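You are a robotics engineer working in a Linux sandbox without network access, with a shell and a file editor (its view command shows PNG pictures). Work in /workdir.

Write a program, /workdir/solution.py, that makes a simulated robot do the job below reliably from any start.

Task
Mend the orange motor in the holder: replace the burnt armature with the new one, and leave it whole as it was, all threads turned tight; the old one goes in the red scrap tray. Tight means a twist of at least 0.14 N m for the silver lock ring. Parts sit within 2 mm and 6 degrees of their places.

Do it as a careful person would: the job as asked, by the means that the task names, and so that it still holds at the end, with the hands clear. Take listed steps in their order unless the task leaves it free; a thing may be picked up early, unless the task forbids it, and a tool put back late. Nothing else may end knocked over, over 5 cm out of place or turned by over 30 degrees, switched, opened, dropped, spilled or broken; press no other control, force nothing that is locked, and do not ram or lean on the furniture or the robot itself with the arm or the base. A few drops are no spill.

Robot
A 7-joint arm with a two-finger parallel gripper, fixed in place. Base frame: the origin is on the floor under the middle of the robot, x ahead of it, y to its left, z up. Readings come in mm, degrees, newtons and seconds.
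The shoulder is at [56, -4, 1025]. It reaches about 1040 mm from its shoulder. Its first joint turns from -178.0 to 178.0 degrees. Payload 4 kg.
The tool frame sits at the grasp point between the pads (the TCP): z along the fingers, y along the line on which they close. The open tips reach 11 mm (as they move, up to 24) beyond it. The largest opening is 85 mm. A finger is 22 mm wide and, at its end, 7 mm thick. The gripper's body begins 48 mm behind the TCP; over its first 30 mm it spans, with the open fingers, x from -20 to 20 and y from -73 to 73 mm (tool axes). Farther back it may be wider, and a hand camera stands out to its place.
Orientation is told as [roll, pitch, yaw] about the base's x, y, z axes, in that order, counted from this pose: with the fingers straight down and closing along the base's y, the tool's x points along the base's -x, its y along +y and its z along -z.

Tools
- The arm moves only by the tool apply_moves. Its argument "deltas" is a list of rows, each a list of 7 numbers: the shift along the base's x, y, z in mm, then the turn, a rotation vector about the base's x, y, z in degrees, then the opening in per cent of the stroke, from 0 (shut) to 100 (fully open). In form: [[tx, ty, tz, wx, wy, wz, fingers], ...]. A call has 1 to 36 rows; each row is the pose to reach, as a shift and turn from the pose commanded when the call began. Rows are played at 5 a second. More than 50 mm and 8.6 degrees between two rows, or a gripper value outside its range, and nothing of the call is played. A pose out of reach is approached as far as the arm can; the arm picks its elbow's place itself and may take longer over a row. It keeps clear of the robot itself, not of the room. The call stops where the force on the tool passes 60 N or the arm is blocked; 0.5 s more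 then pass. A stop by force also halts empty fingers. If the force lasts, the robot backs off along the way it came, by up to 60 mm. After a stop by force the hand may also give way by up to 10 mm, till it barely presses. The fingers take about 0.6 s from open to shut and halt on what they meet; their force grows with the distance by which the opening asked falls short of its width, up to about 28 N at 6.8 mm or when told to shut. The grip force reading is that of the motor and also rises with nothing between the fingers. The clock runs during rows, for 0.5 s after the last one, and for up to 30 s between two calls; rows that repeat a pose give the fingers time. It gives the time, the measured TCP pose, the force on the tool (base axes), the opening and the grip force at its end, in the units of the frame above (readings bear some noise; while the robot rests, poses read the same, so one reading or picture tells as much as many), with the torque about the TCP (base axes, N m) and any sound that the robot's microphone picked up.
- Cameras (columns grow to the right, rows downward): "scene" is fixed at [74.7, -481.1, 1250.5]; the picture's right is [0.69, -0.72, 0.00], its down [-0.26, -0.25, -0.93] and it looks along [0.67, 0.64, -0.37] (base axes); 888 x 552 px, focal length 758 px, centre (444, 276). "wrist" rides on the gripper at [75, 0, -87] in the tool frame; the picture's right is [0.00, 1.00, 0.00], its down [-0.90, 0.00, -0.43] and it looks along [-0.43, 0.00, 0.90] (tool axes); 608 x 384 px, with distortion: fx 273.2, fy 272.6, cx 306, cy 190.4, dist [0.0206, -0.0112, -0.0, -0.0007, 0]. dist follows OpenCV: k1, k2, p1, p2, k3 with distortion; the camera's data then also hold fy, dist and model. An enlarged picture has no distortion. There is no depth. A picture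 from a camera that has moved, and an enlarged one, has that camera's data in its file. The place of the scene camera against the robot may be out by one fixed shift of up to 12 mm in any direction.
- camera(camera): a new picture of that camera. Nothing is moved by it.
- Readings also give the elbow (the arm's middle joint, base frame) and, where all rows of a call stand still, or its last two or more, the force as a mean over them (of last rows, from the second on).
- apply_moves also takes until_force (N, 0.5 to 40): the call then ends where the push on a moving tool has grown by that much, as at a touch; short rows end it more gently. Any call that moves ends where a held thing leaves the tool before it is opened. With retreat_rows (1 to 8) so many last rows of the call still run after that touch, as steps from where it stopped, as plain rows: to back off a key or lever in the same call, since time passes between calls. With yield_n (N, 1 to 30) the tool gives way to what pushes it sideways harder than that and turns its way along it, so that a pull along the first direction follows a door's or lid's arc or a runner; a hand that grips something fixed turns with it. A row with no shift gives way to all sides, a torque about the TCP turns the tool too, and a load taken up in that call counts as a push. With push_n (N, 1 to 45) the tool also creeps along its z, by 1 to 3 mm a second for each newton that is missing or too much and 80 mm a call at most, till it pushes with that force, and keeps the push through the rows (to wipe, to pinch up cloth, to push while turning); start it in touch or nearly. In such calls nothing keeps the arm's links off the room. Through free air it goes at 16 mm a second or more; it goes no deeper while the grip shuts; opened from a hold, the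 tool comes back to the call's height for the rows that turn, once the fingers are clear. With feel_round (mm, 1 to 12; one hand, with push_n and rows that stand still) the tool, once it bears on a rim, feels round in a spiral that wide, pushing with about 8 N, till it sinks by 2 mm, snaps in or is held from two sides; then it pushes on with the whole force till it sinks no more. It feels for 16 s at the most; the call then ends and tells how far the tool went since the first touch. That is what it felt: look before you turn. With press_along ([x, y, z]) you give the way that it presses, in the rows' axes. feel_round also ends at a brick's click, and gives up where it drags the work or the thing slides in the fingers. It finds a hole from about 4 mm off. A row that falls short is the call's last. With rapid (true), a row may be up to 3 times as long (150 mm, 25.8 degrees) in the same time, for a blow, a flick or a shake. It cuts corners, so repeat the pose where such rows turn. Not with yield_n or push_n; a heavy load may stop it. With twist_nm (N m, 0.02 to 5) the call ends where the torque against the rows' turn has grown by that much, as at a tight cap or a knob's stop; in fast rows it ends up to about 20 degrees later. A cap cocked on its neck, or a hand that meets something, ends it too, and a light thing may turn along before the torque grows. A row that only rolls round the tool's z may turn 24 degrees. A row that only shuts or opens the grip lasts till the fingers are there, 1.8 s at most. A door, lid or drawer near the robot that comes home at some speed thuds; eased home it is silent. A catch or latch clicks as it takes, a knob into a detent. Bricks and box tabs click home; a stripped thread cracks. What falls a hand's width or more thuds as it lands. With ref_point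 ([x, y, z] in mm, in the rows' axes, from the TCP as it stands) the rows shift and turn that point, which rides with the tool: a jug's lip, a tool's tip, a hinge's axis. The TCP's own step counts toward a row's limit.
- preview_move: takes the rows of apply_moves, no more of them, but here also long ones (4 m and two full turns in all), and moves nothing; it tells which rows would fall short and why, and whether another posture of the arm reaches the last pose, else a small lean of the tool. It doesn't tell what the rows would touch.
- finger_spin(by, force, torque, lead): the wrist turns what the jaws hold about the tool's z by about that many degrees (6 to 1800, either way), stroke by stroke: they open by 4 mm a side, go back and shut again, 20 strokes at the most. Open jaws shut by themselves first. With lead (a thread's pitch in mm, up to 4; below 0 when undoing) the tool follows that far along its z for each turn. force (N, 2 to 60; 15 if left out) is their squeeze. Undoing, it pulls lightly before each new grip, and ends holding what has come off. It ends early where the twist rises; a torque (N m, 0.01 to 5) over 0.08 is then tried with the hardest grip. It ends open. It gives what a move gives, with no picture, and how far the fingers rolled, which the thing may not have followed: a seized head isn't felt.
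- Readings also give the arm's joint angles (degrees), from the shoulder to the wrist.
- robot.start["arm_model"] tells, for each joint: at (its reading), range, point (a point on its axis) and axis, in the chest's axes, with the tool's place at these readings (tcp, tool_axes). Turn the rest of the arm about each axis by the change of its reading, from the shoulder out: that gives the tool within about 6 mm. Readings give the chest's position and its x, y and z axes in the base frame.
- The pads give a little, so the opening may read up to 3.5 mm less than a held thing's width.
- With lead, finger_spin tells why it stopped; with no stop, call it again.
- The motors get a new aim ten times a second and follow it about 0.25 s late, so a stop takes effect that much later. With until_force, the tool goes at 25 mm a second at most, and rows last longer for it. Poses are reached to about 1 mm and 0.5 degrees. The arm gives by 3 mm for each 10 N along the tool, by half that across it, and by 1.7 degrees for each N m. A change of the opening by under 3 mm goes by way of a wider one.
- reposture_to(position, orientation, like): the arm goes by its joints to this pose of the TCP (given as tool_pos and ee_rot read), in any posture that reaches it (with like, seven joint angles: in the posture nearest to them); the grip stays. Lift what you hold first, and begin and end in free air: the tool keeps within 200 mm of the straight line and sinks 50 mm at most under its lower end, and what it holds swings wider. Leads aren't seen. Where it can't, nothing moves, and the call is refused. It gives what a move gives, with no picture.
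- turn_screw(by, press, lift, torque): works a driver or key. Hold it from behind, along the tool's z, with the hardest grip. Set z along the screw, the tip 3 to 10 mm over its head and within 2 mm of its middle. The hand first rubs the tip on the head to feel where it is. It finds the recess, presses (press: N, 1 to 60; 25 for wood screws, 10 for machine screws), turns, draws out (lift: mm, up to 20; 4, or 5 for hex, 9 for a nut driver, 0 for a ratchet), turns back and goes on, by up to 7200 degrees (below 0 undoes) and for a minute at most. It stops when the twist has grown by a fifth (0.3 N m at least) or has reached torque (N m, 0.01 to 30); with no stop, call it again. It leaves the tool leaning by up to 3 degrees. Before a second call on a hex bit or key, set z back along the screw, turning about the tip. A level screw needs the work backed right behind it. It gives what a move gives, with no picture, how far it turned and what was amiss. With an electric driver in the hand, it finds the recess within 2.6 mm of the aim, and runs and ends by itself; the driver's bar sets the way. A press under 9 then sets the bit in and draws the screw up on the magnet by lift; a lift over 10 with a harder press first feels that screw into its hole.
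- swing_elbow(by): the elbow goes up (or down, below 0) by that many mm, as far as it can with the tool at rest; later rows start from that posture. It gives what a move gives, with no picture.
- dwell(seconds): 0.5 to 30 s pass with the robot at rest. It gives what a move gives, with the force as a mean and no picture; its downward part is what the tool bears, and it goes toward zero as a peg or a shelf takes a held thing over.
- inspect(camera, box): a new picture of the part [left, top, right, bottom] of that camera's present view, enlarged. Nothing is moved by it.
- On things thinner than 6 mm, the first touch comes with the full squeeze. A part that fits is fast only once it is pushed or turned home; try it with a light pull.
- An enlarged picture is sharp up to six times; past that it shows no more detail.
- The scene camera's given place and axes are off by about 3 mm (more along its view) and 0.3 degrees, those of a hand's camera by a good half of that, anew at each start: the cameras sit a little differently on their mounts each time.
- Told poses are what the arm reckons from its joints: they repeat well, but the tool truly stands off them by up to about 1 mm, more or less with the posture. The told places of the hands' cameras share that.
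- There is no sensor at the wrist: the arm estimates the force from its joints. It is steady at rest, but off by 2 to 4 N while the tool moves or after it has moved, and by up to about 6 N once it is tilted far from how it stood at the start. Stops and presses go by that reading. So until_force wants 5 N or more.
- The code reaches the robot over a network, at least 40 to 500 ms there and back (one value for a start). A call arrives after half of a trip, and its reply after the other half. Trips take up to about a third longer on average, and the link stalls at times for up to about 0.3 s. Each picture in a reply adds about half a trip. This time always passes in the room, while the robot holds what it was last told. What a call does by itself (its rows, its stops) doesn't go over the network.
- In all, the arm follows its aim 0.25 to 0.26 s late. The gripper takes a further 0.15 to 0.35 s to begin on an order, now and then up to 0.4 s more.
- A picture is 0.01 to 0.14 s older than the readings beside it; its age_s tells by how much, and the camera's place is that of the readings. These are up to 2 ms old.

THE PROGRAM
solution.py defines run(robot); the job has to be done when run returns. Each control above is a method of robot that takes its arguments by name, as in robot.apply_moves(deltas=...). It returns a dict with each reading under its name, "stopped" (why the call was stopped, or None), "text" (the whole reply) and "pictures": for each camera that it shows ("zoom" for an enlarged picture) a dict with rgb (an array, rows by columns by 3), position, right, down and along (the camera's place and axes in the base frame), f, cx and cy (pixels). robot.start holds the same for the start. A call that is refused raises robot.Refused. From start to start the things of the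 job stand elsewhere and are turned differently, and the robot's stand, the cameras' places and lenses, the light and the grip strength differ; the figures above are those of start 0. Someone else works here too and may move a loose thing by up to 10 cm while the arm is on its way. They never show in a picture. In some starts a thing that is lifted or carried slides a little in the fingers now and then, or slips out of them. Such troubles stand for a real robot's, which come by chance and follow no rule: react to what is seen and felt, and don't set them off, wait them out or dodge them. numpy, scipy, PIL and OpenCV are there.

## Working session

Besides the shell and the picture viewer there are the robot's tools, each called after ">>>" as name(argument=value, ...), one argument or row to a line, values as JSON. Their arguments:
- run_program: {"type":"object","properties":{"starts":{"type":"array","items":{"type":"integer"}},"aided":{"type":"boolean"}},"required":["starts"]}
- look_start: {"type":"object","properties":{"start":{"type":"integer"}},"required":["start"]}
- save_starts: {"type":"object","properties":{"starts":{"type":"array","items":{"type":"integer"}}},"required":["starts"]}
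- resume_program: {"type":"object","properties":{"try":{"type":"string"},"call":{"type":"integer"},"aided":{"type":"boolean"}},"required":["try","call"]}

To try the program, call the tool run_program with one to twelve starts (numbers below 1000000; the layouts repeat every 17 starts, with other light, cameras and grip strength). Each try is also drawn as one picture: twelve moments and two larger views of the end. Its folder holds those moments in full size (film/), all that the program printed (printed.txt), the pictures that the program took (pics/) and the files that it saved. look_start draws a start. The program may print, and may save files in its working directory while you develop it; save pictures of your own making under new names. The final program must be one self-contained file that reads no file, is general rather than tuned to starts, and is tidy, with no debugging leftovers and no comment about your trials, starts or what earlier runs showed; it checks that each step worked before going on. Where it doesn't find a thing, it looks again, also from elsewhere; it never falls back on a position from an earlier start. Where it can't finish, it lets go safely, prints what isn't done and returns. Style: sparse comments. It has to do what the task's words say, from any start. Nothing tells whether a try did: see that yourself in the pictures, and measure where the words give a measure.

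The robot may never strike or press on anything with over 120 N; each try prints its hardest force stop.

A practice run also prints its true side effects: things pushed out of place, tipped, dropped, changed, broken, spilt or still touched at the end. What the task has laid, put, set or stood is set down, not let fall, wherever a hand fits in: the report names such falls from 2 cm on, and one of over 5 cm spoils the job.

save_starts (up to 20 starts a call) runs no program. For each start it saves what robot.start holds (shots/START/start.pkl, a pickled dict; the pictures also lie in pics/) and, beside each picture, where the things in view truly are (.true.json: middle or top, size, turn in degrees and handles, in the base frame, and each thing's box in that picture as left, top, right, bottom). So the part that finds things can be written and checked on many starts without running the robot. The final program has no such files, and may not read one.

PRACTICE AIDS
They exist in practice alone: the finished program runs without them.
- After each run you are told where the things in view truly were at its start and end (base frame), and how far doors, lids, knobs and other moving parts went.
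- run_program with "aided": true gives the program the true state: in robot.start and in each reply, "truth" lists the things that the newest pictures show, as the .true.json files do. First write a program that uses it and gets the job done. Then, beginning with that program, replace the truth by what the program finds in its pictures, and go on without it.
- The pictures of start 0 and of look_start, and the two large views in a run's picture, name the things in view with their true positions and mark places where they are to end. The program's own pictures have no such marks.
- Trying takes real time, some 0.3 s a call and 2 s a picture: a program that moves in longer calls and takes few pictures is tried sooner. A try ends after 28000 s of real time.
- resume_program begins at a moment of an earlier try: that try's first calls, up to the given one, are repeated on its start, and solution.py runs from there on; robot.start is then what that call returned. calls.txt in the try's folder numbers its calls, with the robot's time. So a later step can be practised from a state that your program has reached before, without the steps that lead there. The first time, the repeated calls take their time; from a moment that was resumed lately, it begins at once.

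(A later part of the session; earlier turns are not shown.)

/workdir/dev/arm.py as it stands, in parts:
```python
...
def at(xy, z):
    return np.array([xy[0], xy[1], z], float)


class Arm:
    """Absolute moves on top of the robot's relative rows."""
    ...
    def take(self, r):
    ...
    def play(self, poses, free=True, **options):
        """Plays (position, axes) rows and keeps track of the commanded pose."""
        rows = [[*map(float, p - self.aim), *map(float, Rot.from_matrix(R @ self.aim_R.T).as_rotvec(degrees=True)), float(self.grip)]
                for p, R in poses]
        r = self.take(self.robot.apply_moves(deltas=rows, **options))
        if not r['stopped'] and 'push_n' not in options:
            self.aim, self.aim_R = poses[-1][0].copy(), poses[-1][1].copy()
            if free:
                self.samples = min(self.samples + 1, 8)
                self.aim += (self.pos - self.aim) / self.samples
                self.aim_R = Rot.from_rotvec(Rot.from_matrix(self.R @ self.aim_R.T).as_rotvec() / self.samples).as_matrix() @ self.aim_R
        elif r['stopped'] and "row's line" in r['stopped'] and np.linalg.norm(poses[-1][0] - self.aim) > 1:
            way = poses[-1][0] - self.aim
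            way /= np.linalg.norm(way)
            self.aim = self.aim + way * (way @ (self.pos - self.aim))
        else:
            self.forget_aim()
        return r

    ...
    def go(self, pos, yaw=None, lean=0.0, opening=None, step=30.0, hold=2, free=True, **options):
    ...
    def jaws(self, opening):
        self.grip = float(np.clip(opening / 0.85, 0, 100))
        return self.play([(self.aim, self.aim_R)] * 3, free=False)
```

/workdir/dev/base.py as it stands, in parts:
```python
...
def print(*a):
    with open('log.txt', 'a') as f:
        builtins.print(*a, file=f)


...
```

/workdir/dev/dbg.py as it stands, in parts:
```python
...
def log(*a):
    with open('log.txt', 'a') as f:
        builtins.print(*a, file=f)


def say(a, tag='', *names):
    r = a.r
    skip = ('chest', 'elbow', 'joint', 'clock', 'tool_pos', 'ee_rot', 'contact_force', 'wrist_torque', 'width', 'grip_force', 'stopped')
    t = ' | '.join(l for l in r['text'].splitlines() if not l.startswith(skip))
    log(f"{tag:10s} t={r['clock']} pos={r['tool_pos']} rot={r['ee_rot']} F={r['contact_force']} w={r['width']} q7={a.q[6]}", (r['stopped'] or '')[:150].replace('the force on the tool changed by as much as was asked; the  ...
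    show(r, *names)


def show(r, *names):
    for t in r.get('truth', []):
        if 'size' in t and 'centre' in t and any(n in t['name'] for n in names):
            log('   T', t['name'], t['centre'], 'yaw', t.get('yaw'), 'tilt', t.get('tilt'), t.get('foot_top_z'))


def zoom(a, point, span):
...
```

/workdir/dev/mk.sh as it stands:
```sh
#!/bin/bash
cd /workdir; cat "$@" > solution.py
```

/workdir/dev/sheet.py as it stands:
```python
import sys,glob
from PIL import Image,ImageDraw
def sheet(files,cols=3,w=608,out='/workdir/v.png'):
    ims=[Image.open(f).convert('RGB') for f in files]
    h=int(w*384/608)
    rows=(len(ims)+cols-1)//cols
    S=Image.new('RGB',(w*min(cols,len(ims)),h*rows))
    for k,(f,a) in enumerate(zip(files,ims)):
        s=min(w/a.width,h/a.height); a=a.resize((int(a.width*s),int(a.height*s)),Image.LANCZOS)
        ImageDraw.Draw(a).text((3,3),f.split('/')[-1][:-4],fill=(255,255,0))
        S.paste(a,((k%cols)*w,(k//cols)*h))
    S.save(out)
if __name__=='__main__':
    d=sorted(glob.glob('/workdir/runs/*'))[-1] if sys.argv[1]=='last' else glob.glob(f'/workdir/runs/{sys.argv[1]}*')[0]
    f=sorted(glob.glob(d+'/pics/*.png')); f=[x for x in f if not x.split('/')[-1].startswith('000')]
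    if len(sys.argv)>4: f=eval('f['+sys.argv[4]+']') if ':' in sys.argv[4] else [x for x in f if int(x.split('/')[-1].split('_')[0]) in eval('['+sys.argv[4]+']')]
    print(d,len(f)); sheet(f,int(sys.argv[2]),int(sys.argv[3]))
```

```bash
cd /workdir; d=$(ls -d runs/* | tail -1); cat $d/log.txt; python3 dev/sheet.py last 3 500; tail -1 $d/calls.txt
```

```text
lean       t=223.3 pos=[559.8, -265.1, 899.3] rot=[-0.2, 60.1, -93.1] F=[-0.1, 1.7, -1.1] w=7.7 q7=117.4  mean force: [-0.37, 1.22, -0.71]
   T burnt armature [562.0, -232.0, 880.0] yaw -3.0 tilt 61 [852.0, 908.0]
[-53.2  81.5 -39.9  20.9 -11.1 116.8 117.4]
low        t=225.0 pos=[560.1, -265.1, 825.0] rot=[-0.2, 60.0, -93.1] F=[-0.7, 0.9, -0.8] w=7.7 q7=122.4  mean force: [-0.88, 0.86, -1.13]
   T burnt armature [562.0, -233.0, 806.0] yaw -3.0 tilt 61 [778.0, 834.0]
touch      t=229.7 pos=[559.5, -264.7, 790.1] rot=[-0.2, 60.2, -93.1] F=[-0.8, 1.5, 0.9] w=7.7 q7=124.4  mean force: [-0.57, 1.24, 1.32]
   T burnt armature [561.0, -230.0, 777.0] yaw -3.0 tilt 84 [762.0, 792.0]
open       t=231.6 pos=[559.6, -264.8, 790.1] rot=[-0.2, 60.1, -93.1] F=[-0.6, 1.5, 0.0] w=30.4 q7=124.4  mean force: [-0.5, 1.48, 0.07]
   T burnt armature [559.0, -232.0, 775.0] yaw -3.0 tilt 90 [762.0, 789.0]
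up         t=233.5 pos=[558.8, -278.4, 872.6] rot=[0.7, 59.4, -93.1] F=[0.1, 1.2, 0.2] w=30.4 q7=117.5  out of reach, approached as far as the arm can: row 4 (row 4: joint 6 at its end (1 is at the shoulder); short by 28.0 mm and 1.0 degrees)
   T burnt armature [559.0, -232.0, 775.0] yaw -3.0 tilt 90 [762.0, 789.0]
up         t=238.7 pos=[558.7, -224.6, 898.3] rot=[0.6, -0.1, 179.9] F=[-0.5, 1.3, -1.3] w=30.4 q7=20.2  mean force: [-0.49, 1.13, -1.09]
   T burnt armature [559.0, -232.0, 775.0] yaw -3.0 tilt 90 [762.0, 789.0]
new        t=244.7 pos=[646.6, -80.0, 825.7] rot=[0.6, -0.1, 179.9] F=[-0.6, 0.6, -0.1] w=30.4 q7=4.0  mean force: [-0.36, 0.44, -0.31]
   T new armature [647.0, -83.0, 802.0] yaw -56.0 tilt 0 [766.0, 839.0]
shut       t=246.7 pos=[645.9, -80.4, 826.4] rot=[0.4, -0.3, 180.0] F=[-0.6, 0.1, -0.2] w=22.4 q7=4.2  mean force: [-0.6, 0.24, -0.1]
   T new armature [646.0, -80.0, 803.0] yaw -56.0 tilt 4 [766.0, 840.0]
up         t=250.0 pos=[646.4, -80.3, 857.6] rot=[0.4, -0.3, 180.0] F=[-1.1, 0.9, -2.0] w=22.4 q7=4.4  mean force: [-0.9, 0.79, -1.7]
   T new armature [647.0, -80.0, 834.0] yaw -56.0 tilt 4 [797.0, 872.0]
over       t=255.2 pos=[579.7, 7.0, 921.1] rot=[0.4, -0.3, 180.0] F=[-0.9, 1.1, -2.1] w=22.4 q7=-4.3  mean force: [-1.08, 1.31, -2.21]
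   T new armature [580.0, 7.0, 898.0] yaw -56.0 tilt 4 [860.0, 935.0]
in         t=262.5 pos=[579.8, 6.4, 864.7] rot=[0.3, -0.3, 180.0] F=[-1.0, -0.3, -0.6] w=22.4 q7=-4.6 stopped in row 32: TOUCHot 
   T new armature [580.0, 6.0, 841.0] yaw -56.0 tilt 4 [804.0, 879.0]
open       t=264.0 pos=[579.8, 6.4, 864.7] rot=[0.3, -0.3, 180.0] F=[-1.3, 0.1, -1.0] w=29.4 q7=-4.6  mean force: [-1.23, 0.02, -0.94]
   T new armature [580.0, 5.0, 829.0] yaw -58.0 tilt 0 [792.0, 865.0]
pick       t=272.3 pos=[700.1, 41.5, 788.2] rot=[0.1, 0.0, 180.0] F=[-1.4, 0.4, -0.6] w=39.7 q7=-6.0  mean force: [-1.36, 0.46, -0.63]
   T green brush plate [701.0, 40.0, 765.0] yaw -90.0 tilt 0 [760.0, 770.0]
shut       t=274.1 pos=[700.2, 41.5, 788.5] rot=[0.1, 0.0, 180.0] F=[-1.3, 0.3, -0.3] w=22.7 q7=-6.0  mean force: [-1.31, 0.4, -0.4]
   T green brush plate [701.0, 41.0, 765.0] yaw -90.0 tilt 0 [760.0, 770.0]
over       t=281.8 pos=[579.3, 6.0, 895.6] rot=[0.1, 0.0, 180.0] F=[-0.7, 0.9, -0.8] w=22.7 q7=-3.5  mean force: [-0.77, 0.74, -0.8]
   T green brush plate [579.0, 6.0, 872.0] yaw -90.0 tilt 0 [867.0, 877.0]
in         t=287.1 pos=[580.2, 5.4, 865.8] rot=[0.1, 0.0, 180.0] F=[-1.8, 0.2, -0.3] w=22.7 q7=-3.6 stopped in row 23: TOUCHot 
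   T green brush plate [580.0, 6.0, 843.0] yaw -90.0 tilt 0 [837.0, 848.0]
open       t=288.8 pos=[580.2, 5.4, 865.8] rot=[0.1, 0.0, 180.0] F=[-1.4, -0.2, -1.0] w=40.0 q7=-3.6  mean force: [-1.42, -0.03, -0.9]
   T green brush plate [580.0, 6.0, 843.0] yaw -90.0 tilt 0 [837.0, 848.0]
pick       t=296.6 pos=[650.5, 70.3, 785.3] rot=[0.1, 0.0, 180.0] F=[-1.4, -0.4, -1.6] w=28.2 q7=-9.3  mean force: [-1.37, -0.44, -1.66]
shut       t=298.3 pos=[650.6, 70.3, 785.4] rot=[0.1, 0.0, 180.0] F=[-1.5, -0.3, -1.6] w=0.0 q7=-9.3  mean force: [-1.45, -0.36, -1.62]
over       t=305.4 pos=[579.9, 4.8, 903.5] rot=[0.1, 0.0, 180.0] F=[-0.1, -0.5, -0.8] w=0.0 q7=-2.9  mean force: [-0.46, -0.23, -1.03]
in         t=309.0 pos=[580.4, 5.4, 888.9] rot=[0.1, 0.0, 180.0] F=[-1.6, -0.7, 0.3] w=0.0 q7=-3.0 stopped in row 14: TOUCHot 
open       t=310.7 pos=[580.3, 5.5, 888.9] rot=[0.1, 0.0, 180.0] F=[-1.6, -0.5, -0.4] w=28.2 q7=-3.0  mean force: [-1.59, -0.58, -0.41]
pick       t=318.1 pos=[509.9, -19.3, 790.9] rot=[0.1, 0.0, 180.0] F=[-1.0, 0.5, -0.6] w=46.1 q7=-0.7  mean force: [-0.89, 0.63, -0.52]
   T blue end bell [510.0, -19.0, 771.0] yaw -90.0 tilt 0 [760.0, 782.0]
shut       t=319.8 pos=[509.9, -19.2, 791.0] rot=[0.1, 0.0, 180.0] F=[-1.0, 0.2, -0.6] w=30.1 q7=-0.7  mean force: [-0.96, 0.32, -0.52]
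   T blue end bell [510.0, -19.0, 771.0] yaw -90.0 tilt 0 [760.0, 783.0]
over       t=326.5 pos=[580.0, 5.2, 900.5] rot=[-0.1, 0.1, -179.9] F=[-1.7, 0.2, -0.8] w=30.1 q7=-2.3  mean force: [-1.68, 0.32, -0.87]
   T blue end bell [580.0, 5.0, 881.0] yaw -90.0 tilt 0 [870.0, 892.0]
in         t=332.1 pos=[579.9, 5.6, 870.8] rot=[-0.1, 0.2, -180.0] F=[-1.3, 0.1, -0.2] w=30.1 q7=-2.4 stopped in row 25: TOUCHot 
   T blue end bell [580.0, 6.0, 851.0] yaw -90.0 tilt 0 [840.0, 863.0]
open       t=333.8 pos=[579.9, 5.5, 870.8] rot=[-0.1, 0.2, -180.0] F=[-0.9, 0.0, -0.8] w=46.1 q7=-2.4  mean force: [-0.91, 0.05, -0.79]
   T blue end bell [580.0, 6.0, 851.0] yaw -90.0 tilt 0 [840.0, 863.0]
/workdir/runs/009_start1 9
130 334.0 s inspect
```

View /workdir/v.png

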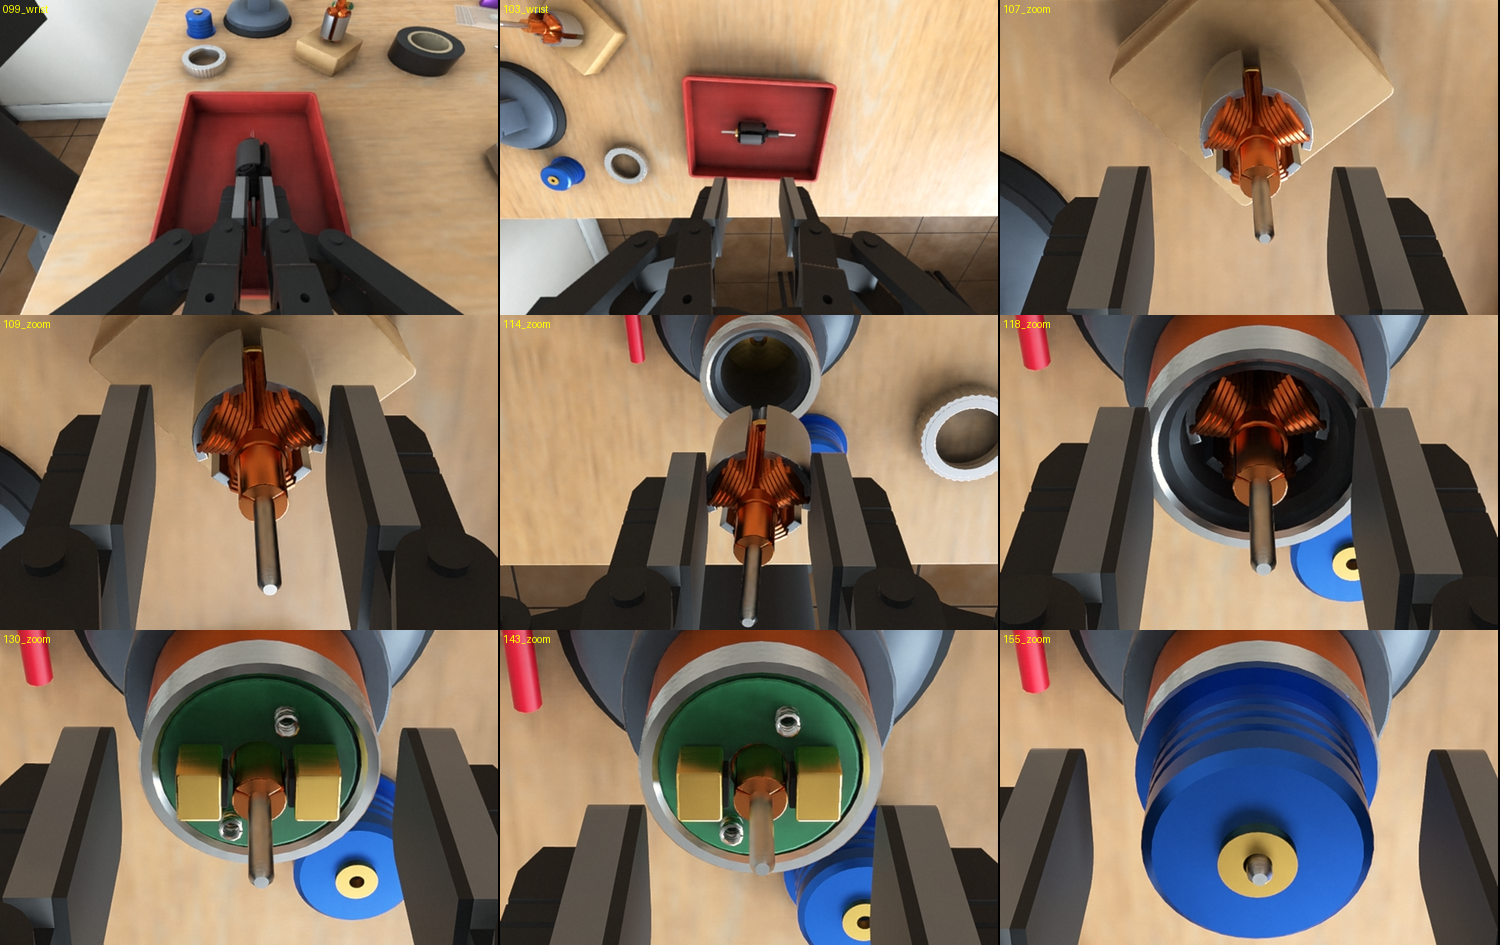

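```bash
cd /workdir
cat > dev/e7.py <<'E'

def run(robot):
    a = Arm(robot)
    M = np.array([580.0, 5.0]); P = [520, -90]
    a.go(at(M, 920)); a.go(at(P, 920), 180, opening=62); a.go(at(P, 795)); a.go(at(P, 783.5), step=3)
    a.jaws(0); say(a, 'shut', 'ring')
    a.go(at(P, 910)); a.go(at(M, 910), 180); a.go(at(M, 892), step=5)
    a.go(at(M, 855), step=1.5, until_force=6, free=False); say(a, 'on', 'ring')
    a.take(robot.finger_spin(by=1800, force=20, torque=0.22, lead=1.0)); say(a, 'spin', 'ring'); log(a.r['wrist_torque'])
    zoom(a, at(M, 845), 60)
    a.take(robot.finger_spin(by=90, force=40, torque=0.3, lead=1.0)); say(a, 'spin', 'ring')
    a.take(robot.finger_spin(by=90, force=40, torque=0.5, lead=1.0)); say(a, 'spin', 'ring')
    a.take(robot.finger_spin(by=90, force=60, torque=1.0, lead=1.0)); say(a, 'spin', 'ring')
E
dev/mk.sh dev/arm.py dev/dbg.py dev/e7.py
```

```text
(no output)
```

>>> resume_program(
  try="009_start1",
  call=129,
  aided=true,
)

```text
start 1: the program ran to its end; ended at 482 s after 14 calls; force stops 0; side effects: none; picture: runs/010_start1/film.png
truly, at the start (base frame, mm): new armature middle [647.0, -83.0, 802.0], turned -56.0 degrees; blue end bell middle [580.0, 5.0, 851.0], turned -90.0 degrees; silver lock ring middle [580.0, 5.0, 840.0], turned -90.0 degrees; red scrap tray top [560.0, -230.0, 764.0], turned -93.0 degrees; red scrap tray middle [560.0, -230.0, 772.0], turned -93.0 degrees; beech block middle [647.0, -83.0, 770.0], turned -48.0 degrees
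truly, at the end (base frame, mm): new armature middle [580.0, 5.0, 829.0], turned -58.0 degrees; cream shaft spacer middle [682.0, 20.0, 764.0], turned -81.0 degrees; blue end bell middle [580.0, 5.0, 851.0], turned -91.0 degrees; silver lock ring middle [580.0, 5.0, 840.0], turned -15.0 degrees; burnt armature middle [559.0, -232.0, 775.0], turned -3.0 degrees; red scrap tray top [560.0, -230.0, 764.0], turned -93.0 degrees; beech block middle [647.0, -82.0, 770.0], turned -48.0 degrees; insulating tape middle [745.0, -90.0, 769.0], turned 90.0 degrees; red scrap tray middle [560.0, -230.0, 772.0], turned -93.0 degrees; servo extension lead middle [859.0, 123.0, 761.0]; flat parts box lid middle [893.0, -66.0, 773.0], turned to -0.0 degrees (shut 0.0, open 170.0); flat parts box middle [893.0, -66.0, 765.0], turned 114.0 degrees; corner zip bag middle [845.0, 185.0, 761.0], turned 90.0 degrees; fan bag middle [893.0, -15.0, 762.0], turned 90.0 degrees; silver can motor middle [897.0, 80.0, 767.0], turned -10.0 degrees; purple speed controller middle [906.0, 34.0, 765.0], turned 62.0 degrees
truly, parts that move: flat parts box lid turns from 0 (shut) to 170 (open) degrees: -0 at the start, -0 to -0 on the way, -0 at the end
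```

```bash
cd /workdir; d=$(ls -d runs/* | tail -1); cat $d/log.txt; tail -7 $d/calls.txt
```

```text
shut       t=342.8 pos=[520.5, -90.3, 783.4] rot=[-0.1, -0.1, -179.9] F=[-1.3, 1.2, -0.3] w=44.2 q7=9.2  mean force: [-1.2, 1.13, -0.21]
   T silver lock ring [520.0, -90.0, 765.0] yaw 88.0 tilt 0 [760.0, 771.0]
on         t=354.4 pos=[580.6, 5.1, 861.2] rot=[-0.1, -0.1, -179.9] F=[0.2, 0.1, -0.4] w=44.2 q7=-2.0 stopped in row 25: TOUCHot 
   T silver lock ring [580.0, 5.0, 843.0] yaw 88.0 tilt 0 [838.0, 848.0]
spin       t=419.2 pos=[579.7, 5.3, 860.1] rot=[0.1, -0.3, -20.4] F=[-0.4, 0.0, -0.9] w=65.3 q7=-170.2  mean force: [-0.35, -0.08, -0.94] | fingers rolled: 920.0 | strokes: 6
   T silver lock ring [580.0, 5.0, 841.0] yaw -113.0 tilt 0 [836.0, 846.0]
[-0.12, -0.13, -0.11]
spin       t=442.1 pos=[580.1, 5.4, 860.4] rot=[-0.4, -0.5, 9.6] F=[-0.4, 0.2, -0.6] w=65.3 q7=-144.6  mean force: [-0.56, 0.25, -0.61] | fingers rolled: 90.0 | strokes: 2
   T silver lock ring [580.0, 5.0, 840.0] yaw 157.0 tilt 0 [835.0, 846.0]
spin       t=457.3 pos=[580.4, 5.2, 860.5] rot=[-0.5, -0.5, -20.2] F=[-1.6, -0.1, -0.6] w=65.3 q7=-170.5  mean force: [-1.58, -0.01, -0.52] | fingers rolled: 90.0 | strokes: 2
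   T silver lock ring [580.0, 5.0, 840.0] yaw 67.0 tilt 0 [835.0, 845.0]
spin       t=481.4 pos=[580.0, 5.3, 860.8] rot=[-0.3, -0.1, 9.6] F=[-1.6, -1.2, -0.8] w=65.3 q7=-144.8  mean force: [-1.62, -1.08, -0.82] | fingers rolled: 90.0 | strokes: 2
   T silver lock ring [580.0, 5.0, 840.0] yaw -15.0 tilt 0 [835.0, 845.0]
137 348.7 s apply_moves
138 354.4 s apply_moves
139 419.2 s finger_spin
140 419.4 s inspect
141 442.1 s finger_spin
142 457.3 s finger_spin
143 481.4 s finger_spin
```

```bash
cd /workdir; cat > dev/e8.py <<'E'

def run(robot):
    a = Arm(robot)
    for tq in (0.22, 0.22, 0.3, 0.45, 0.7):
        a.take(robot.finger_spin(by=720, force=20, torque=tq, lead=1.0)); log(tq, a.r['stopped'], a.r['wrist_torque']); say(a, 'spin', 'ring')
E
dev/mk.sh dev/arm.py dev/dbg.py dev/e8.py
```

```text
(no output)
```

>>> resume_program(
  try="010_start1",
  call=139,
  aided=true,
)

```text
start 1: the program ran to its end; ended at 583 s after 5 calls; force stops 0; side effects: none; picture: runs/011_start1/film.png
truly, at the start (base frame, mm): new armature middle [647.0, -83.0, 802.0], turned -56.0 degrees; blue end bell middle [580.0, 5.0, 851.0], turned -90.0 degrees; silver lock ring middle [580.0, 5.0, 840.0], turned -90.0 degrees; red scrap tray top [560.0, -230.0, 764.0], turned -93.0 degrees; red scrap tray middle [560.0, -230.0, 772.0], turned -93.0 degrees; beech block middle [647.0, -83.0, 770.0], turned -48.0 degrees
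truly, at the end (base frame, mm): new armature middle [580.0, 5.0, 829.0], turned -58.0 degrees; cream shaft spacer middle [682.0, 20.0, 764.0], turned -81.0 degrees; blue end bell middle [580.0, 5.0, 851.0], turned -91.0 degrees; silver lock ring middle [580.0, 5.0, 840.0], turned -21.0 degrees; burnt armature middle [559.0, -232.0, 775.0], turned -3.0 degrees; red scrap tray top [560.0, -230.0, 764.0], turned -93.0 degrees; beech block middle [647.0, -82.0, 770.0], turned -48.0 degrees; insulating tape middle [745.0, -90.0, 769.0], turned 90.0 degrees; red scrap tray middle [560.0, -230.0, 772.0], turned -93.0 degrees; servo extension lead middle [859.0, 123.0, 761.0]; flat parts box lid middle [893.0, -66.0, 773.0], turned to -0.0 degrees (shut 0.0, open 170.0); flat parts box middle [893.0, -66.0, 765.0], turned 114.0 degrees; corner zip bag middle [845.0, 185.0, 761.0], turned 90.0 degrees; fan bag middle [893.0, -15.0, 762.0], turned 90.0 degrees; silver can motor middle [897.0, 80.0, 767.0], turned -10.0 degrees; purple speed controller middle [906.0, 34.0, 765.0], turned 62.0 degrees
truly, parts that move: flat parts box lid turns from 0 (shut) to 170 (open) degrees: -0 at the start, -0 to -0 on the way, -0 at the end
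```

```bash
cd /workdir; d=$(ls -d runs/* | tail -1); cat $d/log.txt
```

```text
0.22 the twist at the wrist rose to the torque asked for [0.07, -0.2, -0.12]
spin       t=457.7 pos=[579.7, 5.2, 860.5] rot=[0.0, -0.2, 147.8] F=[-1.8, -0.4, -1.5] w=65.3 q7=-27.8 the twist at the wrist rose to the torque asked for mean force: [-2.06, -0.3, -1.39] | fingers rolled: 245.0 | strokes: 4
   T silver lock ring [580.0, 5.0, 840.0] yaw -6.0 tilt 0 [835.0, 845.0]
0.22 the twist at the wrist rose to the torque asked for [-0.13, -0.17, -0.16]
spin       t=469.9 pos=[579.7, 5.2, 860.6] rot=[0.0, -0.2, 145.5] F=[-0.4, 0.5, -0.6] w=65.3 q7=-29.8 the twist at the wrist rose to the torque asked for mean force: [-0.42, 0.6, -0.63] | fingers rolled: 1.0 | strokes: 2
   T silver lock ring [580.0, 5.0, 840.0] yaw -12.0 tilt 0 [835.0, 845.0]
0.3 the twist at the wrist rose to the torque asked for [0.03, -0.2, -0.01]
spin       t=482.2 pos=[580.0, 5.1, 860.7] rot=[0.0, -0.2, 138.4] F=[-1.1, -1.1, -1.5] w=65.3 q7=-35.7 the twist at the wrist rose to the torque asked for mean force: [-1.13, -1.06, -1.45] | fingers rolled: 1.0 | strokes: 2
   T silver lock ring [580.0, 5.0, 840.0] yaw -16.0 tilt 0 [835.0, 845.0]
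0.45 the twist at the wrist rose to the torque asked for [0.01, -0.17, 0.0]
spin       t=551.1 pos=[580.0, 5.0, 860.5] rot=[-0.5, -0.2, -162.8] F=[-0.7, -0.7, -1.1] w=65.9 q7=14.0 the twist at the wrist rose to the torque asked for mean force: [-0.96, -0.63, -1.17] | fingers rolled: 462.0 | strokes: 8
   T silver lock ring [580.0, 5.0, 840.0] yaw -20.0 tilt 0 [835.0, 845.0]
0.7 the twist at the wrist rose to the torque asked for [0.01, -0.18, -0.09]
spin       t=582.6 pos=[579.9, 5.2, 860.9] rot=[0.0, -0.5, 138.4] F=[-1.1, -0.1, -0.1] w=65.3 q7=-35.2 the twist at the wrist rose to the torque asked for mean force: [-1.29, -0.14, -0.17] | fingers rolled: 220.0 | strokes: 4
   T silver lock ring [580.0, 5.0, 840.0] yaw -21.0 tilt 0 [835.0, 845.0]
```

```bash
cd /workdir
python3 - <<'E'
s=open('dev/arm.py').read()
s=s.replace("""        if not r['stopped'] and 'push_n' not in options:
""","""        if r['stopped'] and 'out of reach' in r['stopped']:
            free = False
        if not free and r['stopped'] and 'out of reach' in r['stopped'] or not r['stopped'] and 'push_n' not in options:
""")
open('dev/arm.py','w').write(s)
E
cat > dev/e9.py <<'E'

def run(robot):
    import pickle
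    a = Arm(robot)
    T = {t['name']: t for t in robot.start['truth'] if 'centre' in t}
    M = np.array(T['blue end bell']['centre'][:2])
    az = np.degrees(np.arctan2(M[1] + 4, M[0] - 56)); u = np.array([np.cos(np.radians(az)), np.sin(np.radians(az))])
    home = az + 180
    data = []
    def keep(tag, r):
        data.append((tag, dict(a.r), r))
    c = robot.start['pictures']['scene']
    v = at(M, 835) - c['position']; z = v @ c['along']
    x, y = c['cx'] + c['f'] * (v @ c['right']) / z, c['cy'] + c['f'] * (v @ c['down']) / z
    keep('scene', robot.inspect(camera='scene', box=[int(x - 74), int(y - 46), int(x + 74), int(y + 46)]))
    a.go(at(M - 130 * u, 1050), home, 25, opening=85, step=40); say(a, 'survey'); log(a.q)
    keep('survey', robot.camera(camera='wrist'))
    for dy, h in ((0, 940), (0, 885), (120, 885), (-120, 885)):
        a.go(at(M, h), home + dy, hold=3); say(a, 'cal')
        keep('cal', zoom(a, at(M, 858), 55))
    pickle.dump((T, data), open('data.pkl', 'wb'))
E
dev/mk.sh dev/arm.py dev/dbg.py dev/e9.py
```

```text
(no output)
```

>>> run_program(
  starts=[0,4,5,12,13,15],
  aided=true,
)

```text
start 0: the program ran to its end; ended at 25 s after 13 calls; force stops 0; side effects: none; picture: runs/012_start0/film.png
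truly, at the start (base frame, mm): new armature middle [665.0, 44.0, 802.0], turned -102.0 degrees; blue end bell middle [730.0, 105.0, 851.0], turned -90.0 degrees; silver lock ring middle [730.0, 105.0, 840.0], turned -90.0 degrees; red scrap tray top [710.0, -130.0, 764.0], turned -93.0 degrees; beech block middle [665.0, 44.0, 770.0], turned -94.0 degrees; red scrap tray middle [710.0, -130.0, 772.0], turned -93.0 degrees
truly, at the end (base frame, mm): new armature middle [665.0, 44.0, 802.0], turned -102.0 degrees; blue end bell middle [730.0, 105.0, 851.0], turned -90.0 degrees; silver lock ring middle [730.0, 105.0, 840.0], turned -90.0 degrees; burnt armature middle [730.0, 105.0, 829.0], turned -90.0 degrees; red scrap tray top [710.0, -130.0, 764.0], turned -93.0 degrees; beech block middle [665.0, 44.0, 770.0], turned -94.0 degrees; insulating tape middle [895.0, 10.0, 769.0], turned 90.0 degrees; red scrap tray middle [710.0, -130.0, 772.0], turned -93.0 degrees; motor leaflet middle [741.0, 425.0, 893.0], turned -88.0 degrees; servo extension lead middle [1009.0, 223.0, 761.0]; flat parts box lid middle [1043.0, 34.0, 773.0], turned to -0.0 degrees (shut 0.0, open 170.0); flat parts box middle [1043.0, 34.0, 765.0], turned 114.0 degrees; corner zip bag middle [995.0, 285.0, 761.0], turned 90.0 degrees; fan bag middle [1043.0, 85.0, 762.0], turned 90.0 degrees; silver can motor middle [1047.0, 180.0, 767.0], turned -10.0 degrees; purple speed controller middle [1056.0, 134.0, 765.0], turned 62.0 degrees
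truly, parts that move: flat parts box lid turns from 0 (shut) to 170 (open) degrees: -0 at the start, -0 to -0 on the way, -0 at the end

start 4: the program ran to its end; ended at 25 s after 12 calls; force stops 0; side effects: none; picture: runs/012_start4/film.png
truly, at the start (base frame, mm): new armature middle [594.0, -496.0, 802.0], turned -116.0 degrees; blue end bell middle [520.0, -442.0, 851.0], turned -135.0 degrees; silver lock ring middle [520.0, -442.0, 840.0], turned -135.0 degrees; red scrap tray top [339.0, -594.0, 764.0], turned -138.0 degrees
truly, at the end (base frame, mm): new armature middle [594.0, -496.0, 802.0], turned -116.0 degrees; blue end bell middle [520.0, -442.0, 851.0], turned -135.0 degrees; silver lock ring middle [520.0, -442.0, 840.0], turned -135.0 degrees; burnt armature middle [520.0, -442.0, 829.0], turned -135.0 degrees; red scrap tray top [339.0, -594.0, 764.0], turned -138.0 degrees; beech block middle [594.0, -496.0, 770.0], turned -108.0 degrees; insulating tape middle [569.0, -626.0, 769.0], turned 45.0 degrees; red scrap tray middle [339.0, -594.0, 772.0], turned -138.0 degrees; servo extension lead middle [800.0, -556.0, 761.0]; motor leaflet middle [752.0, -213.0, 893.0], turned -138.0 degrees; flat parts box lid middle [690.0, -714.0, 773.0], turned to -0.0 degrees (shut 0.0, open 170.0); flat parts box middle [690.0, -714.0, 765.0], turned 69.0 degrees; corner zip bag middle [834.0, -502.0, 761.0], turned 45.0 degrees; fan bag middle [726.0, -678.0, 762.0], turned 45.0 degrees; silver can motor middle [797.0, -613.0, 767.0], turned -55.0 degrees; purple speed controller middle [771.0, -652.0, 765.0], turned 17.0 degrees
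truly, parts that move: flat parts box lid turns from 0 (shut) to 170 (open) degrees: -0 at the start, -0 to -0 on the way, -0 at the end

start 5: the program ran to its end; ended at 26 s after 13 calls; force stops 0; side effects: none; picture: runs/012_start5/film.png
truly, at the start (base frame, mm): new armature middle [658.0, -47.0, 802.0], turned -81.0 degrees; blue end bell middle [580.0, 55.0, 851.0], turned -90.0 degrees; silver lock ring middle [580.0, 55.0, 840.0], turned -90.0 degrees; red scrap tray top [560.0, -180.0, 764.0], turned -93.0 degrees
truly, at the end (base frame, mm): new armature middle [658.0, -47.0, 802.0], turned -81.0 degrees; blue end bell middle [580.0, 55.0, 851.0], turned -90.0 degrees; silver lock ring middle [580.0, 55.0, 840.0], turned -90.0 degrees; burnt armature middle [580.0, 55.0, 829.0], turned -90.0 degrees; red scrap tray top [560.0, -180.0, 764.0], turned -93.0 degrees; beech block middle [658.0, -47.0, 770.0], turned -73.0 degrees; insulating tape middle [745.0, -40.0, 769.0], turned 90.0 degrees; red scrap tray middle [560.0, -180.0, 772.0], turned -93.0 degrees; motor leaflet middle [583.0, 373.0, 893.0], turned -86.0 degrees; servo extension lead middle [859.0, 173.0, 761.0]; flat parts box lid middle [893.0, -17.0, 773.0], turned to -0.0 degrees (shut 0.0, open 170.0); flat parts box middle [893.0, -16.0, 765.0], turned 114.0 degrees; corner zip bag middle [845.0, 235.0, 761.0], turned 90.0 degrees; fan bag middle [893.0, 35.0, 762.0], turned 90.0 degrees; silver can motor middle [897.0, 130.0, 767.0], turned -10.0 degrees; purple speed controller middle [906.0, 84.0, 765.0], turned 62.0 degrees
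truly, parts that move: flat parts box lid turns from 0 (shut) to 170 (open) degrees: -0 at the start, -0 to -0 on the way, -0 at the end

start 12: the program ran to its end; ended at 26 s after 13 calls; force stops 0; side effects: none; picture: runs/012_start12/film.png
truly, at the start (base frame, mm): new armature middle [571.0, -64.0, 802.0], turned -123.0 degrees; blue end bell middle [630.0, 5.0, 851.0], turned -90.0 degrees; silver lock ring middle [630.0, 5.0, 840.0], turned -90.0 degrees; red scrap tray top [610.0, -230.0, 764.0], turned -93.0 degrees; beech block middle [571.0, -64.0, 770.0], turned -115.0 degrees; red scrap tray middle [610.0, -230.0, 772.0], turned -93.0 degrees; insulating tape middle [795.0, -90.0, 769.0], turned 90.0 degrees
truly, at the end (base frame, mm): new armature middle [571.0, -64.0, 802.0], turned -123.0 degrees; blue end bell middle [630.0, 5.0, 851.0], turned -90.0 degrees; silver lock ring middle [630.0, 5.0, 840.0], turned -90.0 degrees; burnt armature middle [630.0, 5.0, 829.0], turned -90.0 degrees; red scrap tray top [610.0, -230.0, 764.0], turned -93.0 degrees; beech block middle [571.0, -64.0, 770.0], turned -115.0 degrees; insulating tape middle [795.0, -90.0, 769.0], turned 90.0 degrees; red scrap tray middle [610.0, -230.0, 772.0], turned -93.0 degrees; servo extension lead middle [909.0, 123.0, 761.0]; flat parts box lid middle [943.0, -66.0, 773.0], turned to -0.0 degrees (shut 0.0, open 170.0); flat parts box middle [943.0, -66.0, 765.0], turned 114.0 degrees; corner zip bag middle [895.0, 185.0, 761.0], turned 90.0 degrees; fan bag middle [943.0, -15.0, 762.0], turned 90.0 degrees; silver can motor middle [947.0, 80.0, 767.0], turned -10.0 degrees; purple speed controller middle [956.0, 34.0, 765.0], turned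 62.0 degrees; silver hex driver middle [924.0, -126.0, 763.0], turned 90.0 degrees
truly, parts that move: flat parts box lid turns from 0 (shut) to 170 (open) degrees: -0 at the start, -0 to -0 on the way, -0 at the end

start 13: the program ran to its end; ended at 24 s after 12 calls; force stops 0; side effects: none; picture: runs/012_start13/film.png
truly, at the start (base frame, mm): new armature middle [571.0, 348.0, 802.0], turned -76.0 degrees; blue end bell middle [548.0, 484.0, 851.0], turned -45.0 degrees; silver lock ring middle [548.0, 484.0, 840.0], turned -45.0 degrees; red scrap tray top [700.0, 304.0, 764.0], turned -48.0 degrees; beech block middle [571.0, 348.0, 770.0], turned -68.0 degrees
truly, at the end (base frame, mm): new armature middle [571.0, 348.0, 802.0], turned -76.0 degrees; blue end bell middle [548.0, 484.0, 851.0], turned -45.0 degrees; silver lock ring middle [548.0, 484.0, 840.0], turned -45.0 degrees; burnt armature middle [548.0, 484.0, 829.0], turned -45.0 degrees; beech block middle [571.0, 348.0, 770.0], turned -68.0 degrees; insulating tape middle [732.0, 534.0, 769.0], turned 135.0 degrees; red scrap tray middle [700.0, 304.0, 772.0], turned -48.0 degrees; servo extension lead middle [662.0, 765.0, 761.0]; motor leaflet middle [308.0, 718.0, 893.0], turned -46.0 degrees; flat parts box middle [820.0, 655.0, 765.0], turned 159.0 degrees; corner zip bag middle [608.0, 799.0, 761.0], turned 135.0 degrees; fan bag middle [784.0, 691.0, 762.0], turned 135.0 degrees; silver can motor middle [719.0, 762.0, 767.0], turned 35.0 degrees; purple speed controller middle [758.0, 735.0, 765.0], turned 107.0 degrees; silver hex driver middle [849.0, 599.0, 763.0], turned 135.0 degrees; small cooling fan middle [802.0, 705.0, 762.0],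 turned 135.0 degrees

start 15: the program ran to its end; ended at 28 s after 13 calls; force stops 0; side effects: none; picture: runs/012_start15/film.png
truly, at the start (base frame, mm): new armature middle [778.0, 32.0, 802.0], turned -87.0 degrees; blue end bell middle [730.0, 105.0, 851.0], turned -90.0 degrees; silver lock ring middle [730.0, 105.0, 840.0], turned -90.0 degrees; red scrap tray top [710.0, -130.0, 764.0], turned -93.0 degrees; red scrap tray middle [710.0, -130.0, 772.0], turned -93.0 degrees
truly, at the end (base frame, mm): new armature middle [778.0, 32.0, 802.0], turned -87.0 degrees; blue end bell middle [730.0, 105.0, 851.0], turned -90.0 degrees; silver lock ring middle [730.0, 105.0, 840.0], turned -90.0 degrees; burnt armature middle [730.0, 105.0, 829.0], turned -90.0 degrees; red scrap tray top [710.0, -130.0, 764.0], turned -93.0 degrees; beech block middle [778.0, 32.0, 770.0], turned -79.0 degrees; insulating tape middle [895.0, 10.0, 769.0], turned 90.0 degrees; red scrap tray middle [710.0, -130.0, 772.0], turned -93.0 degrees; servo extension lead middle [1009.0, 223.0, 761.0]; flat parts box lid middle [1043.0, 34.0, 773.0], turned to -0.0 degrees (shut 0.0, open 170.0); flat parts box middle [1043.0, 34.0, 765.0], turned 114.0 degrees; corner zip bag middle [995.0, 285.0, 761.0], turned 90.0 degrees; fan bag middle [1043.0, 85.0, 762.0], turned 90.0 degrees; silver can motor middle [1047.0, 180.0, 767.0], turned -10.0 degrees; purple speed controller middle [1056.0, 134.0, 765.0], turned 62.0 degrees; silver hex driver middle [1024.0, -26.0, 763.0], turned 90.0 degrees
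truly, parts that move: flat parts box lid turns from 0 (shut) to 170 (open) degrees: -0 at the start, -0 to -0 on the way, -0 at the end
```

```bash
cd /workdir; for d in $(ls -d runs/* | tail -6); do echo $d; cut -c1-110 $d/log.txt | head -3; done; python3 - <<'E'
import sys,glob
sys.path.insert(0,'dev')
from sheet import sheet
ds=sorted(glob.glob('runs/*'))[-6:]
sheet([sorted(glob.glob(d+'/pics/*wrist.png'))[1] for d in ds],3,608)
E
```

```text
runs/012_start0
survey     t=7.2 pos=[601.6, 84.2, 1050.4] rot=[-0.2, 25.3, -171.0] F=[2.2, 0.8, -0.4] w=85.2 q7=-8.4  mean fo
[ -8.2  17.9 -22.5  91.4  10.6  47.   -8.4]
cal        t=9.9 pos=[729.8, 104.7, 940.0] rot=[-0.1, -0.1, -171.0] F=[0.6, -0.3, 0.7] w=85.2 q7=-4.2  mean fo
runs/012_start12
survey     t=7.5 pos=[500.0, 2.7, 1050.1] rot=[-0.2, 25.1, -179.2] F=[-1.6, 0.5, -0.9] w=85.1 q7=2.4  mean for
[111.5  -1.9 113.1 110.8   0.6  43.4   2.4]
cal        t=10.3 pos=[630.0, 4.8, 939.7] rot=[0.2, 0.1, -179.0] F=[-1.0, 0.3, -1.4] w=85.1 q7=-19.9  mean for
runs/012_start13
survey     t=5.7 pos=[455.5, 392.6, 1050.0] rot=[0.0, 25.1, -135.2] F=[-1.8, -0.3, 0.8] w=85.2 q7=-11.8  mean 
[ 24.5  19.9 -28.   89.5  14.9  48.2 -11.8]
cal        t=8.6 pos=[548.1, 484.3, 939.7] rot=[-0.2, -0.1, -135.3] F=[-0.7, 0.8, -1.1] w=85.2 q7=-3.9  mean f
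runs/012_start15
survey     t=8.0 pos=[601.7, 84.0, 1050.3] rot=[0.1, 25.0, -170.9] F=[1.9, 0.5, 1.5] w=85.2 q7=-3.5  mean forc
[  0.8  16.9 -10.5  91.4   4.8  47.   -3.5]
cal        t=11.0 pos=[730.1, 105.1, 939.7] rot=[0.0, 0.0, -171.0] F=[0.1, 0.5, -0.4] w=85.2 q7=-1.5  mean for
runs/012_start4
survey     t=5.7 pos=[425.7, -352.4, 1049.7] rot=[0.1, 25.0, 136.9] F=[0.3, -0.7, -0.9] w=85.0 q7=-8.4  mean f
[-68.5  13.5 -30.   98.   11.   45.6  -8.4]
cal        t=8.5 pos=[519.6, -442.6, 940.0] rot=[0.1, 0.2, 136.6] F=[-0.7, 0.6, 0.1] w=85.0 q7=-8.4  mean forc
runs/012_start5
survey     t=7.4 pos=[450.6, 40.1, 1050.0] rot=[0.3, 24.9, -173.4] F=[0.5, 2.7, 1.2] w=85.0 q7=40.0  mean forc
[100.2  20.9 119.7 116.9 -34.9  54.3  40. ]
cal        t=10.4 pos=[580.3, 55.1, 939.9] rot=[-0.1, 0.0, -173.6] F=[0.1, 0.6, 0.5] w=85.0 q7=34.5  mean forc
```

View /workdir/v.png

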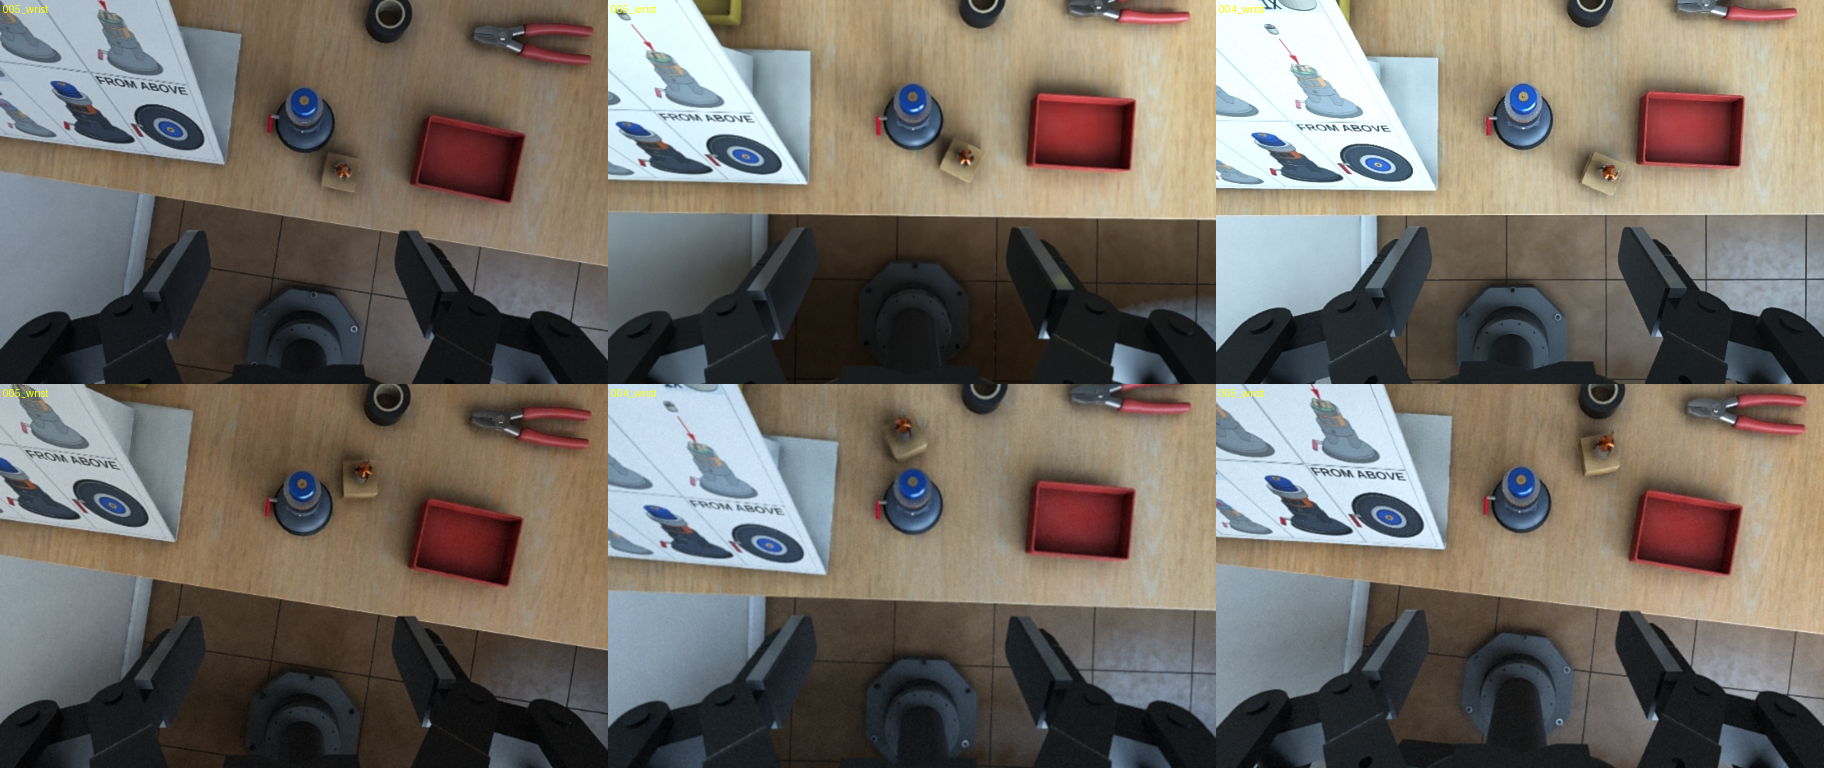

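```bash
cd /workdir
cat > dev/view.py <<'E'


class View:
    """A picture with its camera."""

    def __init__(self, pic, shift=0.0, gains=1.0):
        self.rgb = np.asarray(pic['rgb'], np.float32) * np.asarray(gains, np.float32)
        self.eye = np.array(pic['position'], float) + shift
        self.axes = np.array([pic['right'], pic['down'], pic['along']], float)
        self.K = np.array([[pic['f'], 0, pic['cx']], [0, pic.get('fy', pic['f']), pic['cy']], [0, 0, 1]], float)
        self.dist = np.array(pic.get('dist', np.zeros(5)), float)

    def depth(self, points):
        return (np.asarray(points, float) - self.eye) @ self.axes[2]

    def project(self, points):
        v = (np.asarray(points, float) - self.eye) @ self.axes.T
        z = np.maximum(v[..., 2], 1e-3)
        x, y = np.clip(v[..., 0] / z, -2, 2), np.clip(v[..., 1] / z, -2, 2)
        k1, k2, p1, p2, k3 = self.dist
        r2 = x * x + y * y
        radial = 1 + r2 * (k1 + r2 * (k2 + r2 * k3))
        xd = x * radial + 2 * p1 * x * y + p2 * (r2 + 2 * x * x)
        yd = y * radial + 2 * p2 * x * y + p1 * (r2 + 2 * y * y)
        return np.stack([self.K[0, 0] * xd + self.K[0, 2], self.K[1, 1] * yd + self.K[1, 2]], -1) - 0.5

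    def on_level(self, pixels, z):
        """Where the rays through these pixels meet the level z."""
        px = np.asarray(pixels, float) + 0.5
        xy = cv2.undistortPoints(px.reshape(-1, 1, 2), self.K, self.dist).reshape(px.shape)
        ray = np.concatenate([xy, np.ones(xy.shape[:-1] + (1,))], -1) @ self.axes
        return self.eye + ray * ((z - self.eye[2]) / ray[..., 2:])

    def sample(self, pixels, image=None):
        px = np.asarray(pixels, np.float32)
        image = self.rgb if image is None else image
        grid = px.reshape(-1, px.shape[-2] if px.ndim > 1 else 1, 2)
        out = cv2.remap(image, grid, None, cv2.INTER_LINEAR, borderMode=cv2.BORDER_CONSTANT, borderValue=0)
        return out.reshape(px.shape[:-1] + image.shape[2:])

    def inside(self, pixels, margin=0):
        h, w = self.rgb.shape[:2]
        return np.all((pixels >= margin) & (pixels <= np.array([w, h]) - 1 - margin), -1)
E
python3 - <<'E'
import pickle,glob,numpy as np,cv2,json
exec(open('dev/view.py').read())
for d in sorted(glob.glob('runs/012*')):
    T,data=pickle.load(open(d+'/data.pkl','rb'))
    M=np.array(T['blue end bell']['centre']); 
    v=View(data[1][2]['pictures']['wrist'])
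    def col(v,P): return v.sample(v.project(np.array(P,float))).mean(0).round().astype(int).tolist()
    tr=np.array(T['red scrap tray']['centre']) if 'red scrap tray' in T else None
    c=View(data[3][2]['pictures']['zoom'])
    ring=lambda r,z:[[M[0]+r*np.cos(t),M[1]+r*np.sin(t),z] for t in np.linspace(0,6.28,30)]
    print(d,'wood',np.median(v.rgb[40:200,330:420].reshape(-1,3),0),'zoomwood',np.median(c.rgb[:,:60].reshape(-1,3),0),'blue',col(c,ring(9,861)),'brass',col(c,ring(4,863)),'red',col(v,[tr]) if tr is not None else None, c.rgb.shape, c.K[0,0])
    print([ (t['size'],t['centre']) for t in data[1][2]['truth'] if 'leaflet' in t['name']], data[1][2]['pictures']['wrist']['f'], data[1][2]['pictures']['wrist']['cx'])
E
python3 - <<'E'
import sys,glob
sys.path.insert(0,'dev')
from sheet import sheet
ds=sorted(glob.glob('runs/012*'))
sheet([sorted(glob.glob(d+'/pics/*zoom.png'))[0] for d in ds[:4]]+[sorted(glob.glob(d+'/pics/*zoom.png'))[2+k%3] for k,d in enumerate(ds[:4])],4,400)
E
```

```text
runs/012_start0 wood [115. 100.  82.] zoomwood [143. 123.  99.] blue [17, 58, 139] brass [60, 73, 93] red [107, 36, 38] (384, 608, 3) 936.7
[([420.0, 193.0, 265.0], [741.0, 425.0, 893.0])] 273.2 306.0
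runs/012_start12 wood [171. 156. 126.] zoomwood [162. 141. 109.] blue [17, 60, 143] brass [66, 83, 107] red [155, 51, 51] (384, 608, 3) 936.1
[([420.0, 193.0, 265.0], [633.0, 366.0, 893.0])] 273.2 306.0
runs/012_start13 wood [175. 163. 135.] zoomwood [172. 155. 122.] blue [19, 67, 158] brass [62, 86, 120] red None (384, 608, 3) 944.3
[([420.0, 193.0, 265.0], [308.0, 718.0, 893.0])] 273.2 306.0
runs/012_start15 wood [117.  96.  74.] zoomwood [123. 101.  75.] blue [17, 42, 93] brass [39, 52, 74] red [114, 34, 33] (384, 608, 3) 945.0
[] 273.2 306.0
runs/012_start4 wood [149. 137. 114.] zoomwood [146. 129. 106.] blue [14, 55, 137] brass [72, 81, 89] red None (384, 608, 3) 936.1
[([420.0, 193.0, 265.0], [752.0, -213.0, 893.0])] 273.2 306.0
runs/012_start5 wood [152. 132. 107.] zoomwood [143. 122.  97.] blue [23, 60, 135] brass [60, 83, 126] red None (384, 608, 3) 944.3
[([420.0, 193.0, 265.0], [583.0, 373.0, 893.0])] 273.2 306.0
```

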